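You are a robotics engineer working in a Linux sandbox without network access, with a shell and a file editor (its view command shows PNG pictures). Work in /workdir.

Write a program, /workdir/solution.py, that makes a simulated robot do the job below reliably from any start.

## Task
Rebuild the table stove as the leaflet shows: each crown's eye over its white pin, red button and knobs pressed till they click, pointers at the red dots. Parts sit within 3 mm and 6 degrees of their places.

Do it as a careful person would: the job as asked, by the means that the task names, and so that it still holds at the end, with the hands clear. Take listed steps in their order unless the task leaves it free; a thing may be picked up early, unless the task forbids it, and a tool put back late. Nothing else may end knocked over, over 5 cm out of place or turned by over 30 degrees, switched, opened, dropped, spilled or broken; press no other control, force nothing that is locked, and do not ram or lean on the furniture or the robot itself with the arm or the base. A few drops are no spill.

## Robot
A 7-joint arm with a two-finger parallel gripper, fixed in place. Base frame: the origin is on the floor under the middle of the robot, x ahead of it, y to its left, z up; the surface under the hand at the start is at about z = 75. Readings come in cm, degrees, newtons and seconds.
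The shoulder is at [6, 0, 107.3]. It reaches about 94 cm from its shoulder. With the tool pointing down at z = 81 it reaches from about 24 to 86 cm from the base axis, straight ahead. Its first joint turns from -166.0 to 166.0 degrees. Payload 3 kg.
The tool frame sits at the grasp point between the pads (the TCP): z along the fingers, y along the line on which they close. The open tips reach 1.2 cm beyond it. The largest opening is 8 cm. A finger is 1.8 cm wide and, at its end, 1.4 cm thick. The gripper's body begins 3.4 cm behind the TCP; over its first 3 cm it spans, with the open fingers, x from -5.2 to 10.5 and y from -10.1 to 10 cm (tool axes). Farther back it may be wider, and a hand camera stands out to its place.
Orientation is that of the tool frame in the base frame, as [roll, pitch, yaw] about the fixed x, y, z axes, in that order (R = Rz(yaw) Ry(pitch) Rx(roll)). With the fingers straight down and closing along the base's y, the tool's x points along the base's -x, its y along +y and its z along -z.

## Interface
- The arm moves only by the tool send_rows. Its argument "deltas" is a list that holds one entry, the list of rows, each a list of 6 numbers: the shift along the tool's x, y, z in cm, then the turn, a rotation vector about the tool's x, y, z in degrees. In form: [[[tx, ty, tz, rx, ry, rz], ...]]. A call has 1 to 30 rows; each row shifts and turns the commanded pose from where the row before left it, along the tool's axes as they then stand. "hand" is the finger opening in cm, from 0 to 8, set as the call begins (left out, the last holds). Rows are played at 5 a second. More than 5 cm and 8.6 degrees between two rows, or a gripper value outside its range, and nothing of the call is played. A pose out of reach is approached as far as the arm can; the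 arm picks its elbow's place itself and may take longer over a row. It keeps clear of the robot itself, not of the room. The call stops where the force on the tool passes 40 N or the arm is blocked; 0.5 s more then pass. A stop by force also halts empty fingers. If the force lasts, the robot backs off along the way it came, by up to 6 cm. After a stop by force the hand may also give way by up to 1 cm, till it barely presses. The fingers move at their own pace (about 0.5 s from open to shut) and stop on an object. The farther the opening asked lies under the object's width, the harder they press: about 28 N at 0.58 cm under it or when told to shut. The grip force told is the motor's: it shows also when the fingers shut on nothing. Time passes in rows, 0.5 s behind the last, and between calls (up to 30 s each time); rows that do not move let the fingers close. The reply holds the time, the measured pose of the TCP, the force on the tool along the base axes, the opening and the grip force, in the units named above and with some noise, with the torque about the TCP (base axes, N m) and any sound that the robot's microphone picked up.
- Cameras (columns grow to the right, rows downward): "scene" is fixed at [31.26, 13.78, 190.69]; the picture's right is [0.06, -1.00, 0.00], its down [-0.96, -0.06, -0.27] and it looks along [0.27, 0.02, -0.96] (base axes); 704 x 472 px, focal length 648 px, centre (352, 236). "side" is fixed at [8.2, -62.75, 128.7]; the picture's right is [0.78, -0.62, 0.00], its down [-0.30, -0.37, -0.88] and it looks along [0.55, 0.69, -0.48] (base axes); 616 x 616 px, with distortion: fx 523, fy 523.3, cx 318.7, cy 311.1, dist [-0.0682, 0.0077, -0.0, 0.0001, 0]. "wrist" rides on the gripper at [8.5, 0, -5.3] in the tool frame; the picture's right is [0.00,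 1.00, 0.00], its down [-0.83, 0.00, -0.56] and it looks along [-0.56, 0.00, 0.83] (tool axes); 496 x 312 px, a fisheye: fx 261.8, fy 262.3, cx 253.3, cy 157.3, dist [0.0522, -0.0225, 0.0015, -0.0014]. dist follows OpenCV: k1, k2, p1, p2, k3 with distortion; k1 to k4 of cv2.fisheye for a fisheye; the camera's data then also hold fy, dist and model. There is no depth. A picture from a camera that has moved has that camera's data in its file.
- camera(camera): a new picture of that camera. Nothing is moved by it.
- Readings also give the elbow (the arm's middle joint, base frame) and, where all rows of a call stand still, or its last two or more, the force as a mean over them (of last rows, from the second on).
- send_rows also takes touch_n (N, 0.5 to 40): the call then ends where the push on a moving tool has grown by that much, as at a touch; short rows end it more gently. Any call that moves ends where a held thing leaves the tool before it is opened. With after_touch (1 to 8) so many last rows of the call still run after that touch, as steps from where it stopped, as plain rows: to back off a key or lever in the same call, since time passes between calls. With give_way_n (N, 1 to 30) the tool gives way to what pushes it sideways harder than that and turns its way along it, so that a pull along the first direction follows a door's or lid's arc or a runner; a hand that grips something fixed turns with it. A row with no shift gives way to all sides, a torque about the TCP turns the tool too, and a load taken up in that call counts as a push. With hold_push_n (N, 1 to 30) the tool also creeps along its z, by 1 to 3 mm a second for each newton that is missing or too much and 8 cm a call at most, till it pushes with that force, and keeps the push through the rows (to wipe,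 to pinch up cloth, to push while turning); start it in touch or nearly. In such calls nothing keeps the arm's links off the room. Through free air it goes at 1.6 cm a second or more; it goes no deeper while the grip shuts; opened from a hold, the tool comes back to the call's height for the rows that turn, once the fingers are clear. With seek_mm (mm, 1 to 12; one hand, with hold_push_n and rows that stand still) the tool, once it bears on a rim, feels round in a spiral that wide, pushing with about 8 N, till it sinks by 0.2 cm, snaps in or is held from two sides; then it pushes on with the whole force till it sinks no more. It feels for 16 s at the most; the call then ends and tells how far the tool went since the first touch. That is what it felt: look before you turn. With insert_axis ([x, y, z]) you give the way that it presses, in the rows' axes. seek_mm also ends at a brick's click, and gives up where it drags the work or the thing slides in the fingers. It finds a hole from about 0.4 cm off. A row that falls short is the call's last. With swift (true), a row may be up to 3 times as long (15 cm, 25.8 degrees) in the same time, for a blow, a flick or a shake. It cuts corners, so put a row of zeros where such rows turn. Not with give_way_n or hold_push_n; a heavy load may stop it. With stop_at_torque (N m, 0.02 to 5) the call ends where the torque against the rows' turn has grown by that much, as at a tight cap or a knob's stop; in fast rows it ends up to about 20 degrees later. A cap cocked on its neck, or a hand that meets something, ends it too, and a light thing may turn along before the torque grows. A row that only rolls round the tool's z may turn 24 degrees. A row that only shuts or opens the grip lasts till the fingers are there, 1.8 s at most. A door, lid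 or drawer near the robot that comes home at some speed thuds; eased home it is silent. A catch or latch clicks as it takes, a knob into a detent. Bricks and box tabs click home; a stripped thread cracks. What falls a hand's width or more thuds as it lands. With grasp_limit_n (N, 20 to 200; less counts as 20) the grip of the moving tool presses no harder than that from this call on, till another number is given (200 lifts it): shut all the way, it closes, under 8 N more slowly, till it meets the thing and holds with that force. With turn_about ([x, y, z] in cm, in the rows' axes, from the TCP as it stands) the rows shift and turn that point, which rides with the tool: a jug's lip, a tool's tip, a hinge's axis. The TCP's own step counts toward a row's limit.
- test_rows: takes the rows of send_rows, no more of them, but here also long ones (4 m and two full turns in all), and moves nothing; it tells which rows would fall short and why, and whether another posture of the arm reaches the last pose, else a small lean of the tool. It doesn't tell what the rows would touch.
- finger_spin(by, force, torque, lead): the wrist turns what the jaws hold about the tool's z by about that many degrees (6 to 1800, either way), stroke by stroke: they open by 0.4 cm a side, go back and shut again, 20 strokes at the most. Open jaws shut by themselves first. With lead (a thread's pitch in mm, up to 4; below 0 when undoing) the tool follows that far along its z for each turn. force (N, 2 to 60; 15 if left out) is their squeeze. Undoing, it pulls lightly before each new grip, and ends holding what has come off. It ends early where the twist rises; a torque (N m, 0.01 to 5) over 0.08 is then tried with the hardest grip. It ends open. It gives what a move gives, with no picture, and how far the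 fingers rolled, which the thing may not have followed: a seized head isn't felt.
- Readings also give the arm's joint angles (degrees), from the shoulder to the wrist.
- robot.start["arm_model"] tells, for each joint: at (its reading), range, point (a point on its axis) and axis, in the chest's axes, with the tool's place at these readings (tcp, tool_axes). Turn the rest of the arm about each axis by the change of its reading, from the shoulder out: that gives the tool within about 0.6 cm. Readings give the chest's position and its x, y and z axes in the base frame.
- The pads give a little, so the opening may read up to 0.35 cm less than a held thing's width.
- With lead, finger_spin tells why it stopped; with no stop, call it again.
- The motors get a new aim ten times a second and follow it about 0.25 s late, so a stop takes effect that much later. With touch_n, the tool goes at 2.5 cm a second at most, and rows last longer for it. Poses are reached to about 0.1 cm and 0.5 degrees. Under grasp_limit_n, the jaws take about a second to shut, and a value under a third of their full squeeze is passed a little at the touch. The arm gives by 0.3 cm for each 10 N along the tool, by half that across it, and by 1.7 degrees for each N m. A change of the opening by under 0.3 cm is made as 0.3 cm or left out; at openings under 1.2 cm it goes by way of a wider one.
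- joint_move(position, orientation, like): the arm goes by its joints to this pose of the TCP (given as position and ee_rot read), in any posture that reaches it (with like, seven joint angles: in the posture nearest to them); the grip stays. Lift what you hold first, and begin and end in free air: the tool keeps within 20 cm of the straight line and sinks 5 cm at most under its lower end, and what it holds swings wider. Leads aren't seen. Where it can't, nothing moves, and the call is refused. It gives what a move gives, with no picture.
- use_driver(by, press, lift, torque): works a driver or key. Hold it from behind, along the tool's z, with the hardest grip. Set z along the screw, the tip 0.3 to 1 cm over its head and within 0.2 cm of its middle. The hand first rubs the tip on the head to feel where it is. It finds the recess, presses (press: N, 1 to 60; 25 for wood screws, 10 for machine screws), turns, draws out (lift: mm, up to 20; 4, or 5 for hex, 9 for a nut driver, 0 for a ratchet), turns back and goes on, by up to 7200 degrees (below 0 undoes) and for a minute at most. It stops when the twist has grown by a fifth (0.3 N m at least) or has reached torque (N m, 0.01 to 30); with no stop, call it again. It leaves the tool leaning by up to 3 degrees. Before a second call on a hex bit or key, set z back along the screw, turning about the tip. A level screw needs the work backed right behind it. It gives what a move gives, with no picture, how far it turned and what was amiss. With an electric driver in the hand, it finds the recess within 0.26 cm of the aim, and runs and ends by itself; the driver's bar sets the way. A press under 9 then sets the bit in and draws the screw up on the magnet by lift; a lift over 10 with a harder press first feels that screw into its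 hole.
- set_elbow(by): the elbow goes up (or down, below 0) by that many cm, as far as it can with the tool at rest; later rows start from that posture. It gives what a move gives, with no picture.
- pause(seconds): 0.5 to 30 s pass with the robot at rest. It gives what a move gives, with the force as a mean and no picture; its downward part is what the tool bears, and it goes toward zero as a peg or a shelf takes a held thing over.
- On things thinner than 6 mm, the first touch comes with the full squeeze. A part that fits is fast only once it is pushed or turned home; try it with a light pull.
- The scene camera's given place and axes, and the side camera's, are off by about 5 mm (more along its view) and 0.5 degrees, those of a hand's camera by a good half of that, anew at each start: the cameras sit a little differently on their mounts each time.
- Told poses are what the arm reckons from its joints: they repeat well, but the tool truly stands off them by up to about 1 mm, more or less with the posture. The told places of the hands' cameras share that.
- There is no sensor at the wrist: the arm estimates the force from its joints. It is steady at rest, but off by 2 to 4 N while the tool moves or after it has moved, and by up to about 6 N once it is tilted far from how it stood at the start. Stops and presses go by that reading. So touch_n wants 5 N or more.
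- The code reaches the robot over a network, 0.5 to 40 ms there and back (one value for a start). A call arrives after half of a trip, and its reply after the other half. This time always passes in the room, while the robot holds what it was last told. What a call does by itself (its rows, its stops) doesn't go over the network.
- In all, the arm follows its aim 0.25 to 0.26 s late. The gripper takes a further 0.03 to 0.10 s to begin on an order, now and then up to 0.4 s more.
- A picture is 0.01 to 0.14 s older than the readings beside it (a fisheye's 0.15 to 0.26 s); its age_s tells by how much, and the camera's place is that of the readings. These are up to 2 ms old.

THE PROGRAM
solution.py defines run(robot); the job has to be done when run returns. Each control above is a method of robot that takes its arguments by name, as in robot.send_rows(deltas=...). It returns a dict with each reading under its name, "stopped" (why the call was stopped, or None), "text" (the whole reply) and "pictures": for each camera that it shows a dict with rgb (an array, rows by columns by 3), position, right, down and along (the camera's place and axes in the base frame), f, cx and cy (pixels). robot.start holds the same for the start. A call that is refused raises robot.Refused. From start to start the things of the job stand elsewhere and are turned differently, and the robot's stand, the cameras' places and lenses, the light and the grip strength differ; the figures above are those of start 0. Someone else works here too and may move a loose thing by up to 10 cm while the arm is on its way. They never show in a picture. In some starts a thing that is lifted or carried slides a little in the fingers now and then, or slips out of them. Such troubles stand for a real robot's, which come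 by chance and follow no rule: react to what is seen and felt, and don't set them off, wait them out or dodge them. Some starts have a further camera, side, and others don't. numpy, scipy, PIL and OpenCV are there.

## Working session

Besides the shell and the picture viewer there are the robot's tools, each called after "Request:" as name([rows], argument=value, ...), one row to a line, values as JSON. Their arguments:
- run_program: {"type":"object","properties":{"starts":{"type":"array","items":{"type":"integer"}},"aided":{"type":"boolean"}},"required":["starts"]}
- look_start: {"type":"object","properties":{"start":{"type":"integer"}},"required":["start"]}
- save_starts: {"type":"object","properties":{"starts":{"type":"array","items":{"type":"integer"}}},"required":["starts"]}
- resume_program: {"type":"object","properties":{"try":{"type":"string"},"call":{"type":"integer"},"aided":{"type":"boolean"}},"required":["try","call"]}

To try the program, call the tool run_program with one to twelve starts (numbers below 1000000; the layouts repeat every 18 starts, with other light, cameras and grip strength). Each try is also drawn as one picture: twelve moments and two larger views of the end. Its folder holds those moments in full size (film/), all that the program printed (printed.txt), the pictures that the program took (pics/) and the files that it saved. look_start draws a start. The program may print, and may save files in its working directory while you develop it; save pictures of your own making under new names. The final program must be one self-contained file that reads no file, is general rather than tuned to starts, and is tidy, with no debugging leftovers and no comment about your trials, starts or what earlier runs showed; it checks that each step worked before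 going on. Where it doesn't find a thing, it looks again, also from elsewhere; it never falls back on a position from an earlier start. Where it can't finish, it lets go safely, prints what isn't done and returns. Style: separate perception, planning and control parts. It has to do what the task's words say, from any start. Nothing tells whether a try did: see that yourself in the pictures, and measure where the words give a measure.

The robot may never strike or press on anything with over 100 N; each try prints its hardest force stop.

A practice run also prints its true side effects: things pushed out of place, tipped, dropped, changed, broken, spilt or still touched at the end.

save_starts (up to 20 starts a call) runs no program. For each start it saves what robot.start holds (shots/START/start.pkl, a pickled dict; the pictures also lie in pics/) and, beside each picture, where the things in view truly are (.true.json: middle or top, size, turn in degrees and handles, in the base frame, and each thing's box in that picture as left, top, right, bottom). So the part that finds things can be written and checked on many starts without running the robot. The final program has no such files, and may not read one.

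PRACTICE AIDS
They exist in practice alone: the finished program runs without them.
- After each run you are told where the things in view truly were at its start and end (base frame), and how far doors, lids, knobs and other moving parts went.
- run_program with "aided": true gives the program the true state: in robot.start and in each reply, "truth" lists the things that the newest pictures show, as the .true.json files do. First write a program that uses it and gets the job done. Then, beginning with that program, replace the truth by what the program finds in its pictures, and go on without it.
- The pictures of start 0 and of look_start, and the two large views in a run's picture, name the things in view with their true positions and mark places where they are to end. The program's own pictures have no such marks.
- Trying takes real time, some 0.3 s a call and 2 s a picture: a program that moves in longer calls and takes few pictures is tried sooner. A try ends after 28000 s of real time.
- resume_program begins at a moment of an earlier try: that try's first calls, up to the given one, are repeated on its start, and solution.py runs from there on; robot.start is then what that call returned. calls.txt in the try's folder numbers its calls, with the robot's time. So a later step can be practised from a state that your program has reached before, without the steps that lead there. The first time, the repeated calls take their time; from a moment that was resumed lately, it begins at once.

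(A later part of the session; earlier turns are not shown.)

Request:
resume_program(try="029_start7", call=253, aided=true)

```text
start 7: the program ran to its end; ended at 618 s after 144 calls; force stops 3, the hardest at 44 N; side effects: linen towel was pushed out of place; picture: runs/039_start7/film.png
truly, at the start (base frame, cm): cream table stove middle [55.6, 9.8, 79.5], turned -93.0 degrees; steel drip ring middle [56.5, 46.0, 76.9], turned -90.0 degrees; large brass crown middle [77.4, 34.4, 77.2], turned -115.0 degrees; large black burner lid middle [68.2, 34.6, 76.9], turned -90.0 degrees; round pan support middle [79.6, 50.6, 78.0], turned -122.0 degrees; steel drip ring middle [56.9, -25.7, 76.9], turned 89.0 degrees; small brass crown middle [77.4, -12.4, 77.2], turned -65.0 degrees; small black burner lid middle [68.2, -12.6, 76.9], turned -90.0 degrees; round pan support middle [75.3, -28.6, 78.0], turned -81.0 degrees; black stove knob middle [60.5, 34.6, 77.4], turned -60.0 degrees; black stove knob middle [49.7, -12.6, 77.4], turned 176.0 degrees; red spark button middle [47.5, -20.3, 75.9], turned 180.0 degrees
truly, at the end (base frame, cm): cream table stove middle [55.5, 9.8, 79.5], turned -93.0 degrees; steel drip ring middle [58.1, 18.4, 82.1], turned 168.0 degrees; large brass crown middle [58.6, 18.5, 83.0], turned -93.0 degrees; large black burner lid middle [58.1, 18.5, 84.0], turned -8.0 degrees; round pan support middle [43.9, 38.7, 77.4], turned -90.0 degrees; steel drip ring middle [57.4, 0.8, 82.1], turned 171.0 degrees; small brass crown middle [57.9, 0.8, 83.0], turned -91.0 degrees; small black burner lid middle [57.4, 0.8, 84.0], turned -26.0 degrees; round pan support middle [75.3, -28.6, 78.0], turned -81.0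 degrees; black stove knob middle [60.5, 34.6, 77.4], turned -60.0 degrees; black stove knob middle [49.7, -12.6, 77.4], turned 176.0 degrees; red spark button middle [47.5, -20.3, 75.9], turned 180.0 degrees; yellow napkin middle [91.5, -29.6, 76.6], its own corners [[95.8, -40.1, 75.1], [102.7, -24.7, 75.1], [91.5, -22.1, 75.5], [99.1, -34.6, 75.5]], 29% lying open; grey stove board middle [65.7, 11.0, 75.6], turned -90.0 degrees; table stove leaflet middle [93.5, 11.0, 88.3], turned -90.0 degrees
state 029_start7@253
#1 start [('round ', [79.6, 50.6, 78.0], -122.0, 7), ('grey s', [65.7, 11.0, 75.6], -90.0, 0)]
#34 step 0 [('round ', [26.9, 45.2, 76.3], -89.0, 12), ('red te', [35.5, 52.0, 76.1], None, None)]
(39.15 42.74 76.18 yaw -48.1 lean 180.0) head 0 lean 0 reach 46.5 bend 21 roll 52
#64 shut 0.51 [('round ', [26.9, 45.2, 76.3], -89.0, 12), ('red te', [35.7, 51.5, 76.2], None, None), ('grey s', [65.7, 11.0, 75.6], -90.0, 0)]
0.0:0 0.5:-3 1.0:2 1.5:2 1.9:1 2.4:1 2.9:4 3.3:10 3.7:23 STOP 3.4:13 STOP 3.3:11 STOP 3.2:0 3.7:0 4.2:1 4.7:1 5.2:1 5.6:0 6.1:-1 6.6:-0 7.1:1 7.6:2 8.1:4 8.5:9 8.9:0 9.4:3 9.8:1 10.3:-0 10.8:6 11.2:0 11.7:4 12.2:4 12.6:2 13.0:2 13.5:2 14.0:2 14.5:0 15.0:3 15.4:5 15.8:0
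#105 w0.4 ang 167.116552322275 [('round ', [43.9, 38.7, 77.4], -90.0, 0), ('red te', [48.2, 47.3, 76.9], None, None), ('grey s', [65.7, 11.0, 75.6], -90.0, 0)]
#108 t551 >>> the arm fell short of its goal
#111 step 1 [('round ', [43.9, 38.7, 77.4], -90.0, 0), ('red te', [48.1, 46.8, 77.0], None, None), ('grey s', [65.7, 11.0, 75.6], -90.0, 0)]
#137 t608 >>> the cloth is not to be seen
#138 step 2 [('round ', [43.9, 38.7, 77.4], -90.0, 0), ('red te', [48.1, 46.8, 77.0], None, None), ('grey s', [65.7, 11.0, 75.6], -90.0, 0)]
```

```bash
cd /workdir && cat build.sh && wc -l src/* && cat src/g_task.py
```

```text
#!/bin/bash
cd /workdir
python - "$@" <<'P'
import glob,sys
parts=[open(f).read().strip('\n') for f in sorted(glob.glob('src/*.py'))]
if len(sys.argv)>1: parts.append(open('dev/tail.py').read())
open('solution.py','w').write('\n\n\n'.join(parts)+'\n')
P
python -c "
import time;t=time.time()
import solution;print('import',round(time.time()-t,1))"
    19 src/0_head.py
   285 src/a_geometry.py
   145 src/b_models.py
   253 src/c_camera.py
   424 src/d_perception.py
   420 src/e_planning.py
   134 src/f_control.py
   586 src/g_task.py
  2266 total
# ============================================================================
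# The job: look, take, carry, seat and check each part in turn
# ============================================================================

ATTEMPTS = 12
ENTRY = {RING: 0.5, LARGE_CROWN: 0.9, SMALL_CROWN: 0.9, LARGE_LID: 0.7, SMALL_LID: 0.7,
         SUPPORT: 0.7, KNOB: 1.4, BUTTON: 1.0}  # height over its seat at which a part begins to engage
CLICKING = (KNOB, BUTTON)
AT_A_GLANCE, ON_CLOSE_LOOK, ON_INSPECTION = (0.26, 0.28, 3.5), (0.32, 0.38, 5.0), (0.4, 0.6, 6.0)


def misplacement(part, stove):
    """How far a part is off its seat: sideways (cm), upwards at its rim (cm) and in turn (degrees)."""
    error = inverse(stove @ part.seat) @ part.pose
    height = error[2, 3] + part.kind.radius * math.sin(math.radians(min(lean_of(error), 90)))
    twisted = abs(wrap(yaw_of(error), part.kind.period)) if part.kind.period else 0.0
    return np.array([math.hypot(*carry(error, part.kind.middle)[:2]), height, twisted])


class Job:
    def __init__(self, robot):
        self.arm = Arm(robot)
        self.cameras = Cameras(robot, self.arm)
        self.place = Workplace()
        self.first_view = View(robot.start["pictures"]["scene"])
        self.held = self.grasp = self.goal = self.cloth_home = None
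        self.shunned, self.side, self.disturbed = [], -1, False

    # ---- getting about ------------------------------------------------------

    def room(self, *without):
        return Room(self.place, self.arm.shoulder, self.held, *without)

    def travel(self, goal, load=None):
        if self.arm.elbow_drift > (75 if self.held else 48):
            self.arm.draw_in(Posture(self.arm.shoulder, self.arm.pose).bearing)
        if self.held:
            load = carry(inverse(self.grasp.hold), cloud_of(self.held.kind.model, 1.0))
        legs = route(self.room(), self.arm.pose, self.arm.roll, goal, self.arm.width, load)
        if legs is None:
            raise Setback("there is no free way")
        for leg in legs:
            try:
                self.arm.follow(leg)
            finally:
                self.check_grip()

    def park(self):
        """Move the arm out of the scene camera's sight."""
        if self.place.board is None:
            ahead = carry(self.first_view.frame, (0, 0, 110))
            self.arm.draw_in(math.degrees(math.atan2(ahead[1], ahead[0])) + 75 * self.side)
        else:
            self.travel(drawn_in(yaw_of(self.place.board) + 90 + 65 * self.side))

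    # ---- looking -------------------------------------------------------------

    def views_of(self, point, distance, tilts):
        """Wrist pictures of a point from different sides, as far as the arm gets there."""
        self.arm.grip(8.0)
        views = []
        for tool in viewpoints(self.room(), self.cameras.mount, point, distance, tilts, self.arm.heading):
            self.travel(tool)
            views.append(self.cameras.wrist())
        return views

    def read_furniture(self, view, stove):
        """Note the stove, the board and the leaflet as a scene picture shows them."""
        board = find_board(view, stove)
        if board.score < CREDIBLE and self.place.board is None:
            raise Setback("the board is not to be seen")
        if board.score >= CREDIBLE:
            self.place.board = board.pose
        self.place.move_stove(stove)
        leaflet = find_leaflet(view, self.place.board)
        self.place.leaflet = leaflet.pose if leaflet.score > CREDIBLE else leaflet_stand(self.place.board)

    def get_bearings(self):
        """Find the stove, then calibrate both cameras on it."""
        view = self.first_view
        for _ in range(4):
            try:
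                stove = find_stove(view)
                if stove.score < CREDIBLE:
                    raise Setback("the stove is not to be seen")
                self.read_furniture(view, stove.pose)
                self.calibrate_wrist_camera()
                self.calibrate_scene_camera()
                return
            except Setback as setback:
                print(f"Looking again: {setback}.")
                self.park()
                self.side = -self.side
                view = self.cameras.view("scene")
        raise Setback("the stove was not found")

    def calibrate_wrist_camera(self):
        views = self.views_of(self.place.stove[:3, 3], 25, (0, -20, 20, 0, 20, -20))
        if len(views) < 3:
            raise Setback("the stove is out of reach")
        rough = best_fits(FITTINGS, [self.place.stove], views, 3.0, leeway(1, 1, 1, 2, 2, 3), 2, reaches=COARSE)[0]
        stove, correction = calibrate(views, rough.pose)
        if min(rate(FITTINGS, stove, [view]) for view in views) < CREDIBLE:
            raise Setback("the stove is not where it was seen")
        self.cameras.corrections["wrist"] = correction
        self.place.move_stove(stove)

    def calibrate_scene_camera(self):
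        self.park()
        view, stove = self.cameras.view("scene"), self.place.stove
        seen = best_fits(FITTINGS, [stove], [view], 2.5, leeway(2, 2, 1.5, 0.01, 0.01, 1))[0]
        if seen.score < CREDIBLE:
            raise Setback("the stove is not where it was seen")
        view.place(stove @ inverse(seen.pose) @ view.frame)
        self.cameras.corrections["scene"] = inverse(view.told) @ view.frame
        self.read_furniture(view, stove)
        self.place.take_stock(view)

    def survey(self):
        """Look over the whole table again; returns the picture."""
        self.park()
        view = self.cameras.view("scene")
        masked = [view.behind(self.place.seated_bodies())]
        if fit(FITTINGS, self.place.stove, masked, leeway(0.1, 0.1, 0.1, 0.1, 0.1, 0.2), least=0.2).score < CONVINCING:
            self.find_moved_stove(view)
        self.read_furniture(view, self.place.stove)
        self.place.take_stock(view)
        return view

    def find_moved_stove(self, view):
        self.place.move_stove(find_stove(view, self.place.seated_solids()).pose)
        if not self.track_stove(self.views_of(self.place.stove[:3, 3], 30, (0, 0))):
            raise Setback("the stove is not to be seen")

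    def track_stove(self, views, about=np.eye(4)):
        """Measure the stove anew, most exactly around a place on it; False if it isn't there."""
        if not views:
            return False
        views = [view.behind(self.place.part_bodies()) for view in views]
        slack = leeway(0.15, 0.15, *((0.1, 0.15, 0.15) if len(views) > 1 else (0.01, 0.02, 0.02)), 0.3)
        found = fit(FITTINGS, self.place.stove, views, slack, about, least=0.1)
        if found.score < CONVINCING:
            found = by_score([found, *best_fits(FITTINGS, [self.place.stove], views, 2.0, leeway(1, 1, 0.4, 2, 2, 3),
                                                about=about, reaches=COARSE, least=0.1)])[0]
        if found.score >= CREDIBLE:
            self.place.move_stove(found.pose)
        return found.score >= CREDIBLE

    def track_board(self, views, point):
        """Measure the board anew, most exactly around a point."""
        views = [view.behind(self.place.bodies()) for view in views]
        found = fit(BOARD, self.place.board, views, leeway(0.1, 0.1, 0.002, 0.002, 0.002, 0.1),
                    pose(carry(inverse(self.place.board), point)), least=0.05)
        if found.score > CONVINCING:
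            self.place.board = found.pose

    def examine(self, part, point):
        """Look closely at a point, from further sides if the part's turn is in doubt; True if it is there."""
        kind, views = part.kind, []
        for tilts in ((0, 0), (-12, -12, -12)):
            views += self.views_of(point, 17 + kind.radius, tilts)
            if not views:
                return False
            self.track_board(views, point)
            masked = [view.behind(self.place.fixed_bodies(part)) for view in views]
            found = find_near(part, point, masked, self.place)
            middle = carry(found.pose, kind.middle)
            if (found.score < CREDIBLE or np.linalg.norm(middle - point) > 7
                    or any(p.seated and p.kind is kind and p.overlaps(kind, middle) for p in self.place.parts)):
                return False
            self.place.note(part, found.pose)
            if marks_seen(kind, found.pose, masked) > CREDIBLE:
                break
            point = middle
        part.on_cloth = kind is SUPPORT and any(
            find_cloth(view, self.place, part.middle, kind.radius + 0.3) is not None for view in views)
        return True

    def search_views(self):
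        """Pictures that between them show the whole table: from either side, then with the wrist camera."""
        yield self.survey()
        self.side = -self.side
        yield self.survey()
        for spot in sorted(self.place.spots(27), key=lambda point: np.linalg.norm(point - self.place.stove[:3, 3])):
            yield from self.views_of(spot, 38, (0,))

    def locate(self, part):
        """Find a loose part: where it was last seen, else wherever a picture suggests; True if found."""
        if part.pose is not None and self.examine(part, part.middle):
            return True
        part.pose, tried = None, []
        for view in self.search_views():
            fresh = distinct([*tried, *self.place.candidates(part, view)], 2.0)[len(tried):]
            for point in fresh[:2]:
                tried.append(point)
                if self.examine(part, point):
                    return True
        part.pose = None
        return self.examine(part, carry(self.place.stove @ part.seat, part.kind.middle))

    # ---- taking and holding ----------------------------------------------------

    def approach(self, part, plan):
        """Bring the hand over a part and look once more; False if it lies otherwise than planned."""
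        grasp, source = plan
        self.arm.grip(grasp.opening)
        self.travel(backed_off(source @ grasp.take, 4.0))
        view = self.cameras.wrist().behind(self.place.fixed_bodies(part))
        found = refit(part.kind, source, [view], leeway(0.12, 0.12, 0.05, 0.4, 0.4, 0.6), grasp.take)
        if found.score < (FAINT + CREDIBLE) / 2:
            raise Setback("it is no longer where it was")
        part.pose = found.pose
        return gap(found.pose, source)[1] < 6

    def take(self, part, targets=None, least=0.1):
        """Pick up a part so that it can be brought to one of the target poses; False if there is no way."""
        for _ in range(3):
            plan = plan_grasp(self.room(part), part, targets, self.shunned, least)
            if plan is None:
                return False
            if self.approach(part, plan):
                self.close_on(part, plan.grasp)
                self.lift(4.5)
                return True
        raise Setback("it is not clear how it lies")

    def close_on(self, part, grasp):
        goal = part.pose @ grasp.take
        self.arm.settle(backed_off(goal, 2.4))
        for _ in range(2):
            way = goal[:3, 3] - self.arm.pose[:3, 3]
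            if np.linalg.norm(way) > 0.25:
                self.arm.feel(way, 0.25, TOUCH_FORCE + 1)
        if gap(self.arm.pose, goal)[0] > 0.35:
            self.shunned.append(goal)
            raise Setback("the hand met something on its way down")
        self.arm.grip(0.0)
        if self.arm.empty or abs(self.arm.width - grasp.width) > (0.8 if part.kind.wide else 0.4):
            raise Setback("the fingers did not close on it")
        self.held, self.grasp, self.shunned = part, grasp, []

    def lift(self, height):
        part = self.held
        stopped = self.arm.feel(height * (part.pose[:3, 2] if lean_of(part.pose) < 5 else UP), 0.5, 2 * TOUCH_FORCE)
        self.check_grip()
        if stopped:
            self.release()
            raise Setback("it does not come away")
        part.clicked = False

    def check_grip(self):
        """Notice a part that has left the fingers; it is first looked for under the hand."""
        if self.held and (self.arm.empty or self.arm.width < self.grasp.width - 0.9):
            self.held.pose = self.place.flat_on_ground(self.arm.pose @ inverse(self.grasp.hold))
            self.held, self.disturbed = None, True
            raise Setback("it slipped out of the fingers")

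    def look_at_hand(self):
        """Measure how the part sits in the fingers; returns the picture."""
        view = self.cameras.wrist()
        self.check_grip()
        found = find_in_hand(self.held.kind, self.arm.pose, self.grasp.hold, view)
        if found.score < FAINT:
            raise Setback("it does not sit in the fingers as it should")
        self.held.pose = found.pose
        self.grasp = self.grasp._replace(hold=inverse(found.pose) @ self.arm.pose)
        return view

    def release(self):
        """Open the fingers where they are and draw them clear."""
        self.held.pose, self.held = self.arm.pose @ inverse(self.grasp.hold), None
        self.arm.grip(release_opening(self.grasp))
        self.arm.follow(straight(self.arm.pose, backed_off(self.arm.pose, 5.5), 1.2))

    def set_down(self, resting=None):
        """Stand the held part in the given pose, or else on a free spot."""
        part, room = self.held, self.room()
        part.pose = self.arm.pose @ inverse(self.grasp.hold)
        if resting is None:
            resting = plan_set_down(room, part.kind, self.grasp, free_spots(self.place, room, part)[:16:4])
        if resting is None:
            raise Setback("there is no place to set it down")
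        self.travel(shift(z=3.0) @ resting @ self.grasp.hold)
        idle = self.arm.rest()
        self.arm.feel(-UP * 3.2, 0.2)
        self.check_grip()
        self.arm.ease(-UP, idle)
        self.release()
        part.pose = self.place.flat_on_ground(part.pose)

    def let_go(self):
        """Get back to an empty, open hand above the work."""
        try:
            self.check_grip()
            if self.held:
                self.disturbed = True
                self.arm.play(straight(self.arm.pose, shift(z=2.5) @ self.arm.pose, 1.0))
                self.set_down()
        except Setback as setback:
            print(f"Letting go: {setback}.")
        if self.held:
            self.arm.feel(-UP * (self.arm.pose[2, 3] - TABLE_LEVEL), 0.4)
            self.held.pose, self.held = self.arm.pose @ inverse(self.grasp.hold), None
        self.arm.grip(min(8.0, max(self.arm.opening, self.arm.width + 1.0, 1.3)))
        if self.arm.pose[2, 3] < TABLE_LEVEL + 25:
            self.arm.play(straight(self.arm.pose, backed_off(self.arm.pose, 4.0), 1.2))

    # ---- seating ---------------------------------------------------------------

    def seats(self, part):
        return twins(part.kind, self.place.stove @ part.seat)

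    def over_seat(self, part, height):
        """The tool's pose that holds the part at a height over its seat."""
        twin = nearest_twin(part.kind, self.place.stove @ part.seat, self.goal)
        if not part.kind.period:
            twin = twin @ turn("z", yaw_of(inverse(twin) @ self.goal))
        return twin @ shift(z=height) @ self.grasp.hold

    def bring_to_seat(self, part):
        """Carry the held part over its seat."""
        _, self.goal = plan_release(self.room(), part.kind, self.seats(part), self.grasp)
        if self.goal is None:
            raise Setback("it can't be seated as it is held")
        self.travel(self.over_seat(part, ENTRY[part.kind] + 2.5))

    def line_up(self, part):
        """Hold the part just over its seat, judging both in the same picture."""
        height = ENTRY[part.kind] + 0.7
        for _ in range(6):
            planned = self.grasp.hold
            if not self.track_stove([self.look_at_hand()], part.seat):
                raise Setback("the stove is not where it was seen")
            distance, angle = gap(self.arm.pose, self.over_seat(part, height))
            if distance < 0.3 and angle < 2:
                return
            if gap(planned, self.grasp.hold)[1] > 8:
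                self.bring_to_seat(part)
            else:
                self.arm.settle(self.over_seat(part, height), DESCENT_SHIFT)

    def insert(self, part):
        """Lower the part into its seat by touch; True if it went home."""
        self.arm.settle(self.over_seat(part, ENTRY[part.kind] + 0.3))
        down, home = -self.place.stove[:3, 2], self.over_seat(part, 0.0)[:3, 3]
        idle, self.arm.clicks = self.arm.rest(), 0

        def way_left():
            return (home - self.arm.pose[:3, 3]) @ down

        for force in (TOUCH_FORCE, TOUCH_FORCE + 1):
            if way_left() > 0.2:
                self.arm.feel(down * (way_left() + 0.2), 0.1, force)
        self.check_grip()
        if way_left() > 0.4 and not part.kind.wide:
            self.arm.seek(down)
            self.check_grip()
        done = way_left() < (0.33 if part.kind.wide else 0.4)
        if done and part.kind in CLICKING:
            self.arm.press_until_click(down, idle)
            done = part.clicked = self.arm.clicks > 0
        self.arm.ease(down, idle)
        return done

    def seat(self, part):
        self.look_at_hand()
        self.bring_to_seat(part)
        for _ in range(4):
            self.line_up(part)
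            if self.insert(part):
                self.release()
                return
            self.arm.feel(self.place.stove[:3, 2], 0.4, 2 * TOUCH_FORCE)
            self.arm.settle(self.over_seat(part, ENTRY[part.kind] + 0.7), DESCENT_SHIFT)
        raise Setback("it does not go into its seat")

    # ---- checking ----------------------------------------------------------------

    def sits_well(self, part, views, limits):
        """Judge from pictures whether a part is on its seat, its marks included."""
        kind, views = part.kind, [view.behind(self.place.bodies(part)) for view in views]
        found = fit_turn(kind, self.place.stove @ part.seat, views, leeway(0.3, 0.3, 0.15, 2, 2, 4), pose(kind.middle), 0.15)
        if found.score < CREDIBLE or marks_seen(kind, found.pose, views) < FAINT:
            return False
        part.pose = found.pose
        return bool((misplacement(part, self.place.stove) < limits).all())

    def passes_close_look(self, part, limits):
        middle = carry(self.place.stove @ part.seat, part.kind.middle)
        views = self.views_of(middle, 17 + part.kind.radius, (0, 0, 0))
        return self.track_stove(views, part.seat) and self.sits_well(part, views, limits)

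    def is_home(self, part):
        """Whether a part that counts as loose is on its seat after all, as when it fell onto it."""
        near = (misplacement(part, self.place.stove) < 2 * np.array(ON_CLOSE_LOOK)).all()
        return near and (part.clicked or part.kind not in CLICKING) and self.passes_close_look(part, ON_CLOSE_LOOK)

    def verify(self, part):
        """Check the seating from where the hand is and, in doubt, from more sides."""
        self.arm.grip(8.0)
        views = [self.cameras.wrist()]
        return (self.track_stove(views, part.seat) and self.sits_well(part, views, AT_A_GLANCE)
                or self.passes_close_look(part, ON_CLOSE_LOOK))

    def inspect(self):
        """Look the stove over; a part that no longer sits right counts as loose again."""
        for _ in range(2):
            views = self.views_of(self.place.stove[:3, 3], 28, (0, 0, 0))
            if self.track_stove(views):
                break
            self.survey()
        else:
            raise Setback("the stove is not to be seen")
        for part in reversed(self.place.parts):
            if part.seated and share_in_sight(part.kind.model, part.pose,
                                              [view.behind(self.place.bodies(part)) for view in views]) > 0.3:
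                part.seated = self.sits_well(part, views, ON_INSPECTION) or self.passes_close_look(part, ON_INSPECTION)
        self.disturbed = False

    # ---- a cloth that clings to a pan support --------------------------------------

    def look_at_cloth(self, point):
        """The points covered by the cloth near a point, from a picture that has it in the middle."""
        cloth = None
        for tilt in (12, 0, 24):
            for view in self.views_of(point, 48, (tilt,)):
                cloth = find_cloth(view, self.place, point, 35)
            if cloth is not None:
                if np.linalg.norm(cloth.mean(0) - point) < 7:
                    break
                point = cloth.mean(0)
        if cloth is None:
            raise Setback("the cloth is not to be seen")
        return cloth

    def untangle(self, part):
        """The next step in freeing a support: clear a lane, hook it on the board's edge, or pull the cloth off."""
        cloth = self.look_at_cloth(part.middle)
        if self.cloth_home is None:
            self.cloth_home = cloth.mean(0)
        anchor = anchorage(self.place, self.cloth_home)
        self.place.reserved = lane = lane_between(self.place, anchor[:3, 3], self.cloth_home)
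        for other in self.place.parts:
            if (other is not part and not other.seated and other.pose is not None
                    and distance_to(lane, other.middle) < other.kind.radius + 1 and self.locate(other)):
                self.move_aside(other)
        distance, angle = gap(part.pose, nearest_twin(SUPPORT, anchor, part.pose))
        if distance < 3 and angle < 15:
            self.pull_cloth_off(part, cloth)
        elif self.take(part):
            self.look_at_hand()
            self.set_down(nearest_twin(SUPPORT, anchor, part.pose))
        else:
            raise Setback("no grasp is in reach")

    def pull_cloth_off(self, part, cloth):
        """Pinch the cloth, wind it round the fingers, tug it off the anchored support and take it home."""
        arm, away = self.arm, self.place.board[:3, 1]
        arm.grip(6.0)
        self.travel(shift(z=6) @ plan_pinch(self.place.board, part.middle, cloth))
        idle = arm.rest()
        arm.feel(-UP * 6.5, 0.3, TOUCH_FORCE + 1)
        arm.ease(-UP, idle)
        arm.grip(0.0)
        if arm.empty:
            raise Setback("the fingers did not close on the cloth")
        start = shift(z=0.4) @ arm.pose
        arm.follow([start @ turn("z", -angle) for angle in range(0, 171, 8)], touch_n=TEAR_FORCE)
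        end = reaching_out(self.room(), arm.pose[:3, 3] + 13 * away + 0.5 * UP, arm.heading)
        if end is None or not arm.play(straight(arm.pose, end, 7.0, 20.0), swift=True) or arm.empty:
            raise Setback("the cloth does not come off")
        goal = plan_cloth_release(self.room(), arm.pose[:3, 3], self.cloth_home)
        if goal is not None:
            self.travel(goal, np.zeros((1, 3)))
        arm.grip(4.0)
        arm.follow(straight(arm.pose, shift(z=8) @ arm.pose, 2.0))

    def put_cloth_back(self, part):
        """Push the freed cloth the rest of its way home, with the support as a rake."""
        for _ in range(4):
            self.place.reserved = cloth = self.look_at_cloth(self.cloth_home)
            if np.linalg.norm(cloth.mean(0) - self.cloth_home) < 2.5:
                break
            stroke = rake_stroke(self.place, cloth, self.cloth_home)
            if not (self.locate(part) and self.rake(part, stroke)):
                break
        self.cloth_home = None

    def rake(self, part, stroke):
        """Take the support along a stroke and set it down; False if the arm can't."""
        for last in range(len(stroke), len(stroke) // 2, -2):
            if self.take(part, twins(SUPPORT, stroke[last - 1])):
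                break
        else:
            return False
        self.look_at_hand()
        _, goal = plan_release(self.room(), SUPPORT, twins(SUPPORT, stroke[last - 1]), self.grasp)
        if goal is not None:
            tools = [T @ inverse(stroke[last - 1]) @ goal @ self.grasp.hold for T in stroke[:last]]
            self.travel(tools[0])
            self.arm.play(tools, touch_n=2 * TOUCH_FORCE)
            self.arm.follow(straight(self.arm.pose, shift(z=1.5) @ tools[0], 1.2))
            self.check_grip()
        self.set_down()
        return True

    # ---- the leaflet's steps -----------------------------------------------------

    def move_aside(self, part, least=0.1):
        """Stand a part upright on a free spot; False if there is no way to take it."""
        if not self.take(part, least=least):
            return False
        self.set_down()
        return True

    def make_room(self, part):
        """For a part that can't be seated from where it lies: move it, or else what hems it in."""
        if self.move_aside(part):
            return
        for other in self.place.neighbours(part):
            if plan_grasp(self.room(part, other), part, shunned=self.shunned):
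                if self.locate(other) and self.move_aside(other):
                    return
        self.shunned = []
        if not self.move_aside(part, least=-0.3):
            raise Setback("no grasp is in reach")

    def advance(self, part):
        """Seat a part, or do what has to be done first."""
        found = self.locate(part)
        part.seated = found and self.is_home(part)
        if self.disturbed:
            self.inspect()
        if part is not self.next_part():
            return
        for other in self.place.in_the_way(part):
            other.seated = False
            if self.locate(other) and self.place.on_stove(other.middle):
                self.make_room(other)
                return
        if not found:
            raise Setback("it is not to be seen")
        if part.on_cloth:
            self.untangle(part)
        elif self.cloth_home is not None and part.kind is SUPPORT:
            self.put_cloth_back(part)
        elif self.take(part, self.seats(part)):
            self.seat(part)
            part.seated = self.verify(part)
            if not part.seated:
                self.disturbed = True
                raise Setback("it does not sit right")
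        else:
            self.make_room(part)

    def next_part(self):
        return next((part for part in self.place.parts if not part.seated), None)

    def rebuild(self):
        self.get_bearings()
        attempts = collections.Counter()
        while attempts[part := self.next_part()] < ATTEMPTS:
            attempts[part] += 1
            try:
                if part is None:
                    self.inspect()
                    if self.next_part() is None:
                        return
                else:
                    self.advance(part)
            except Setback as setback:
                print(f"The {part.name if part else 'last look'}: {setback}.")
                self.let_go()
        raise Setback("too many attempts have failed")


def run(robot):
    job = Job(robot)
    try:
        job.rebuild()
        job.park()
    except (Setback, robot.Refused) as setback:
        print(f"Stopped: {setback}.")
        job.let_go()
    missing = [part.name for part in job.place.parts if not part.seated]
    print(f"Not done: {', '.join(missing)}." if missing else "The stove is rebuilt.")
```

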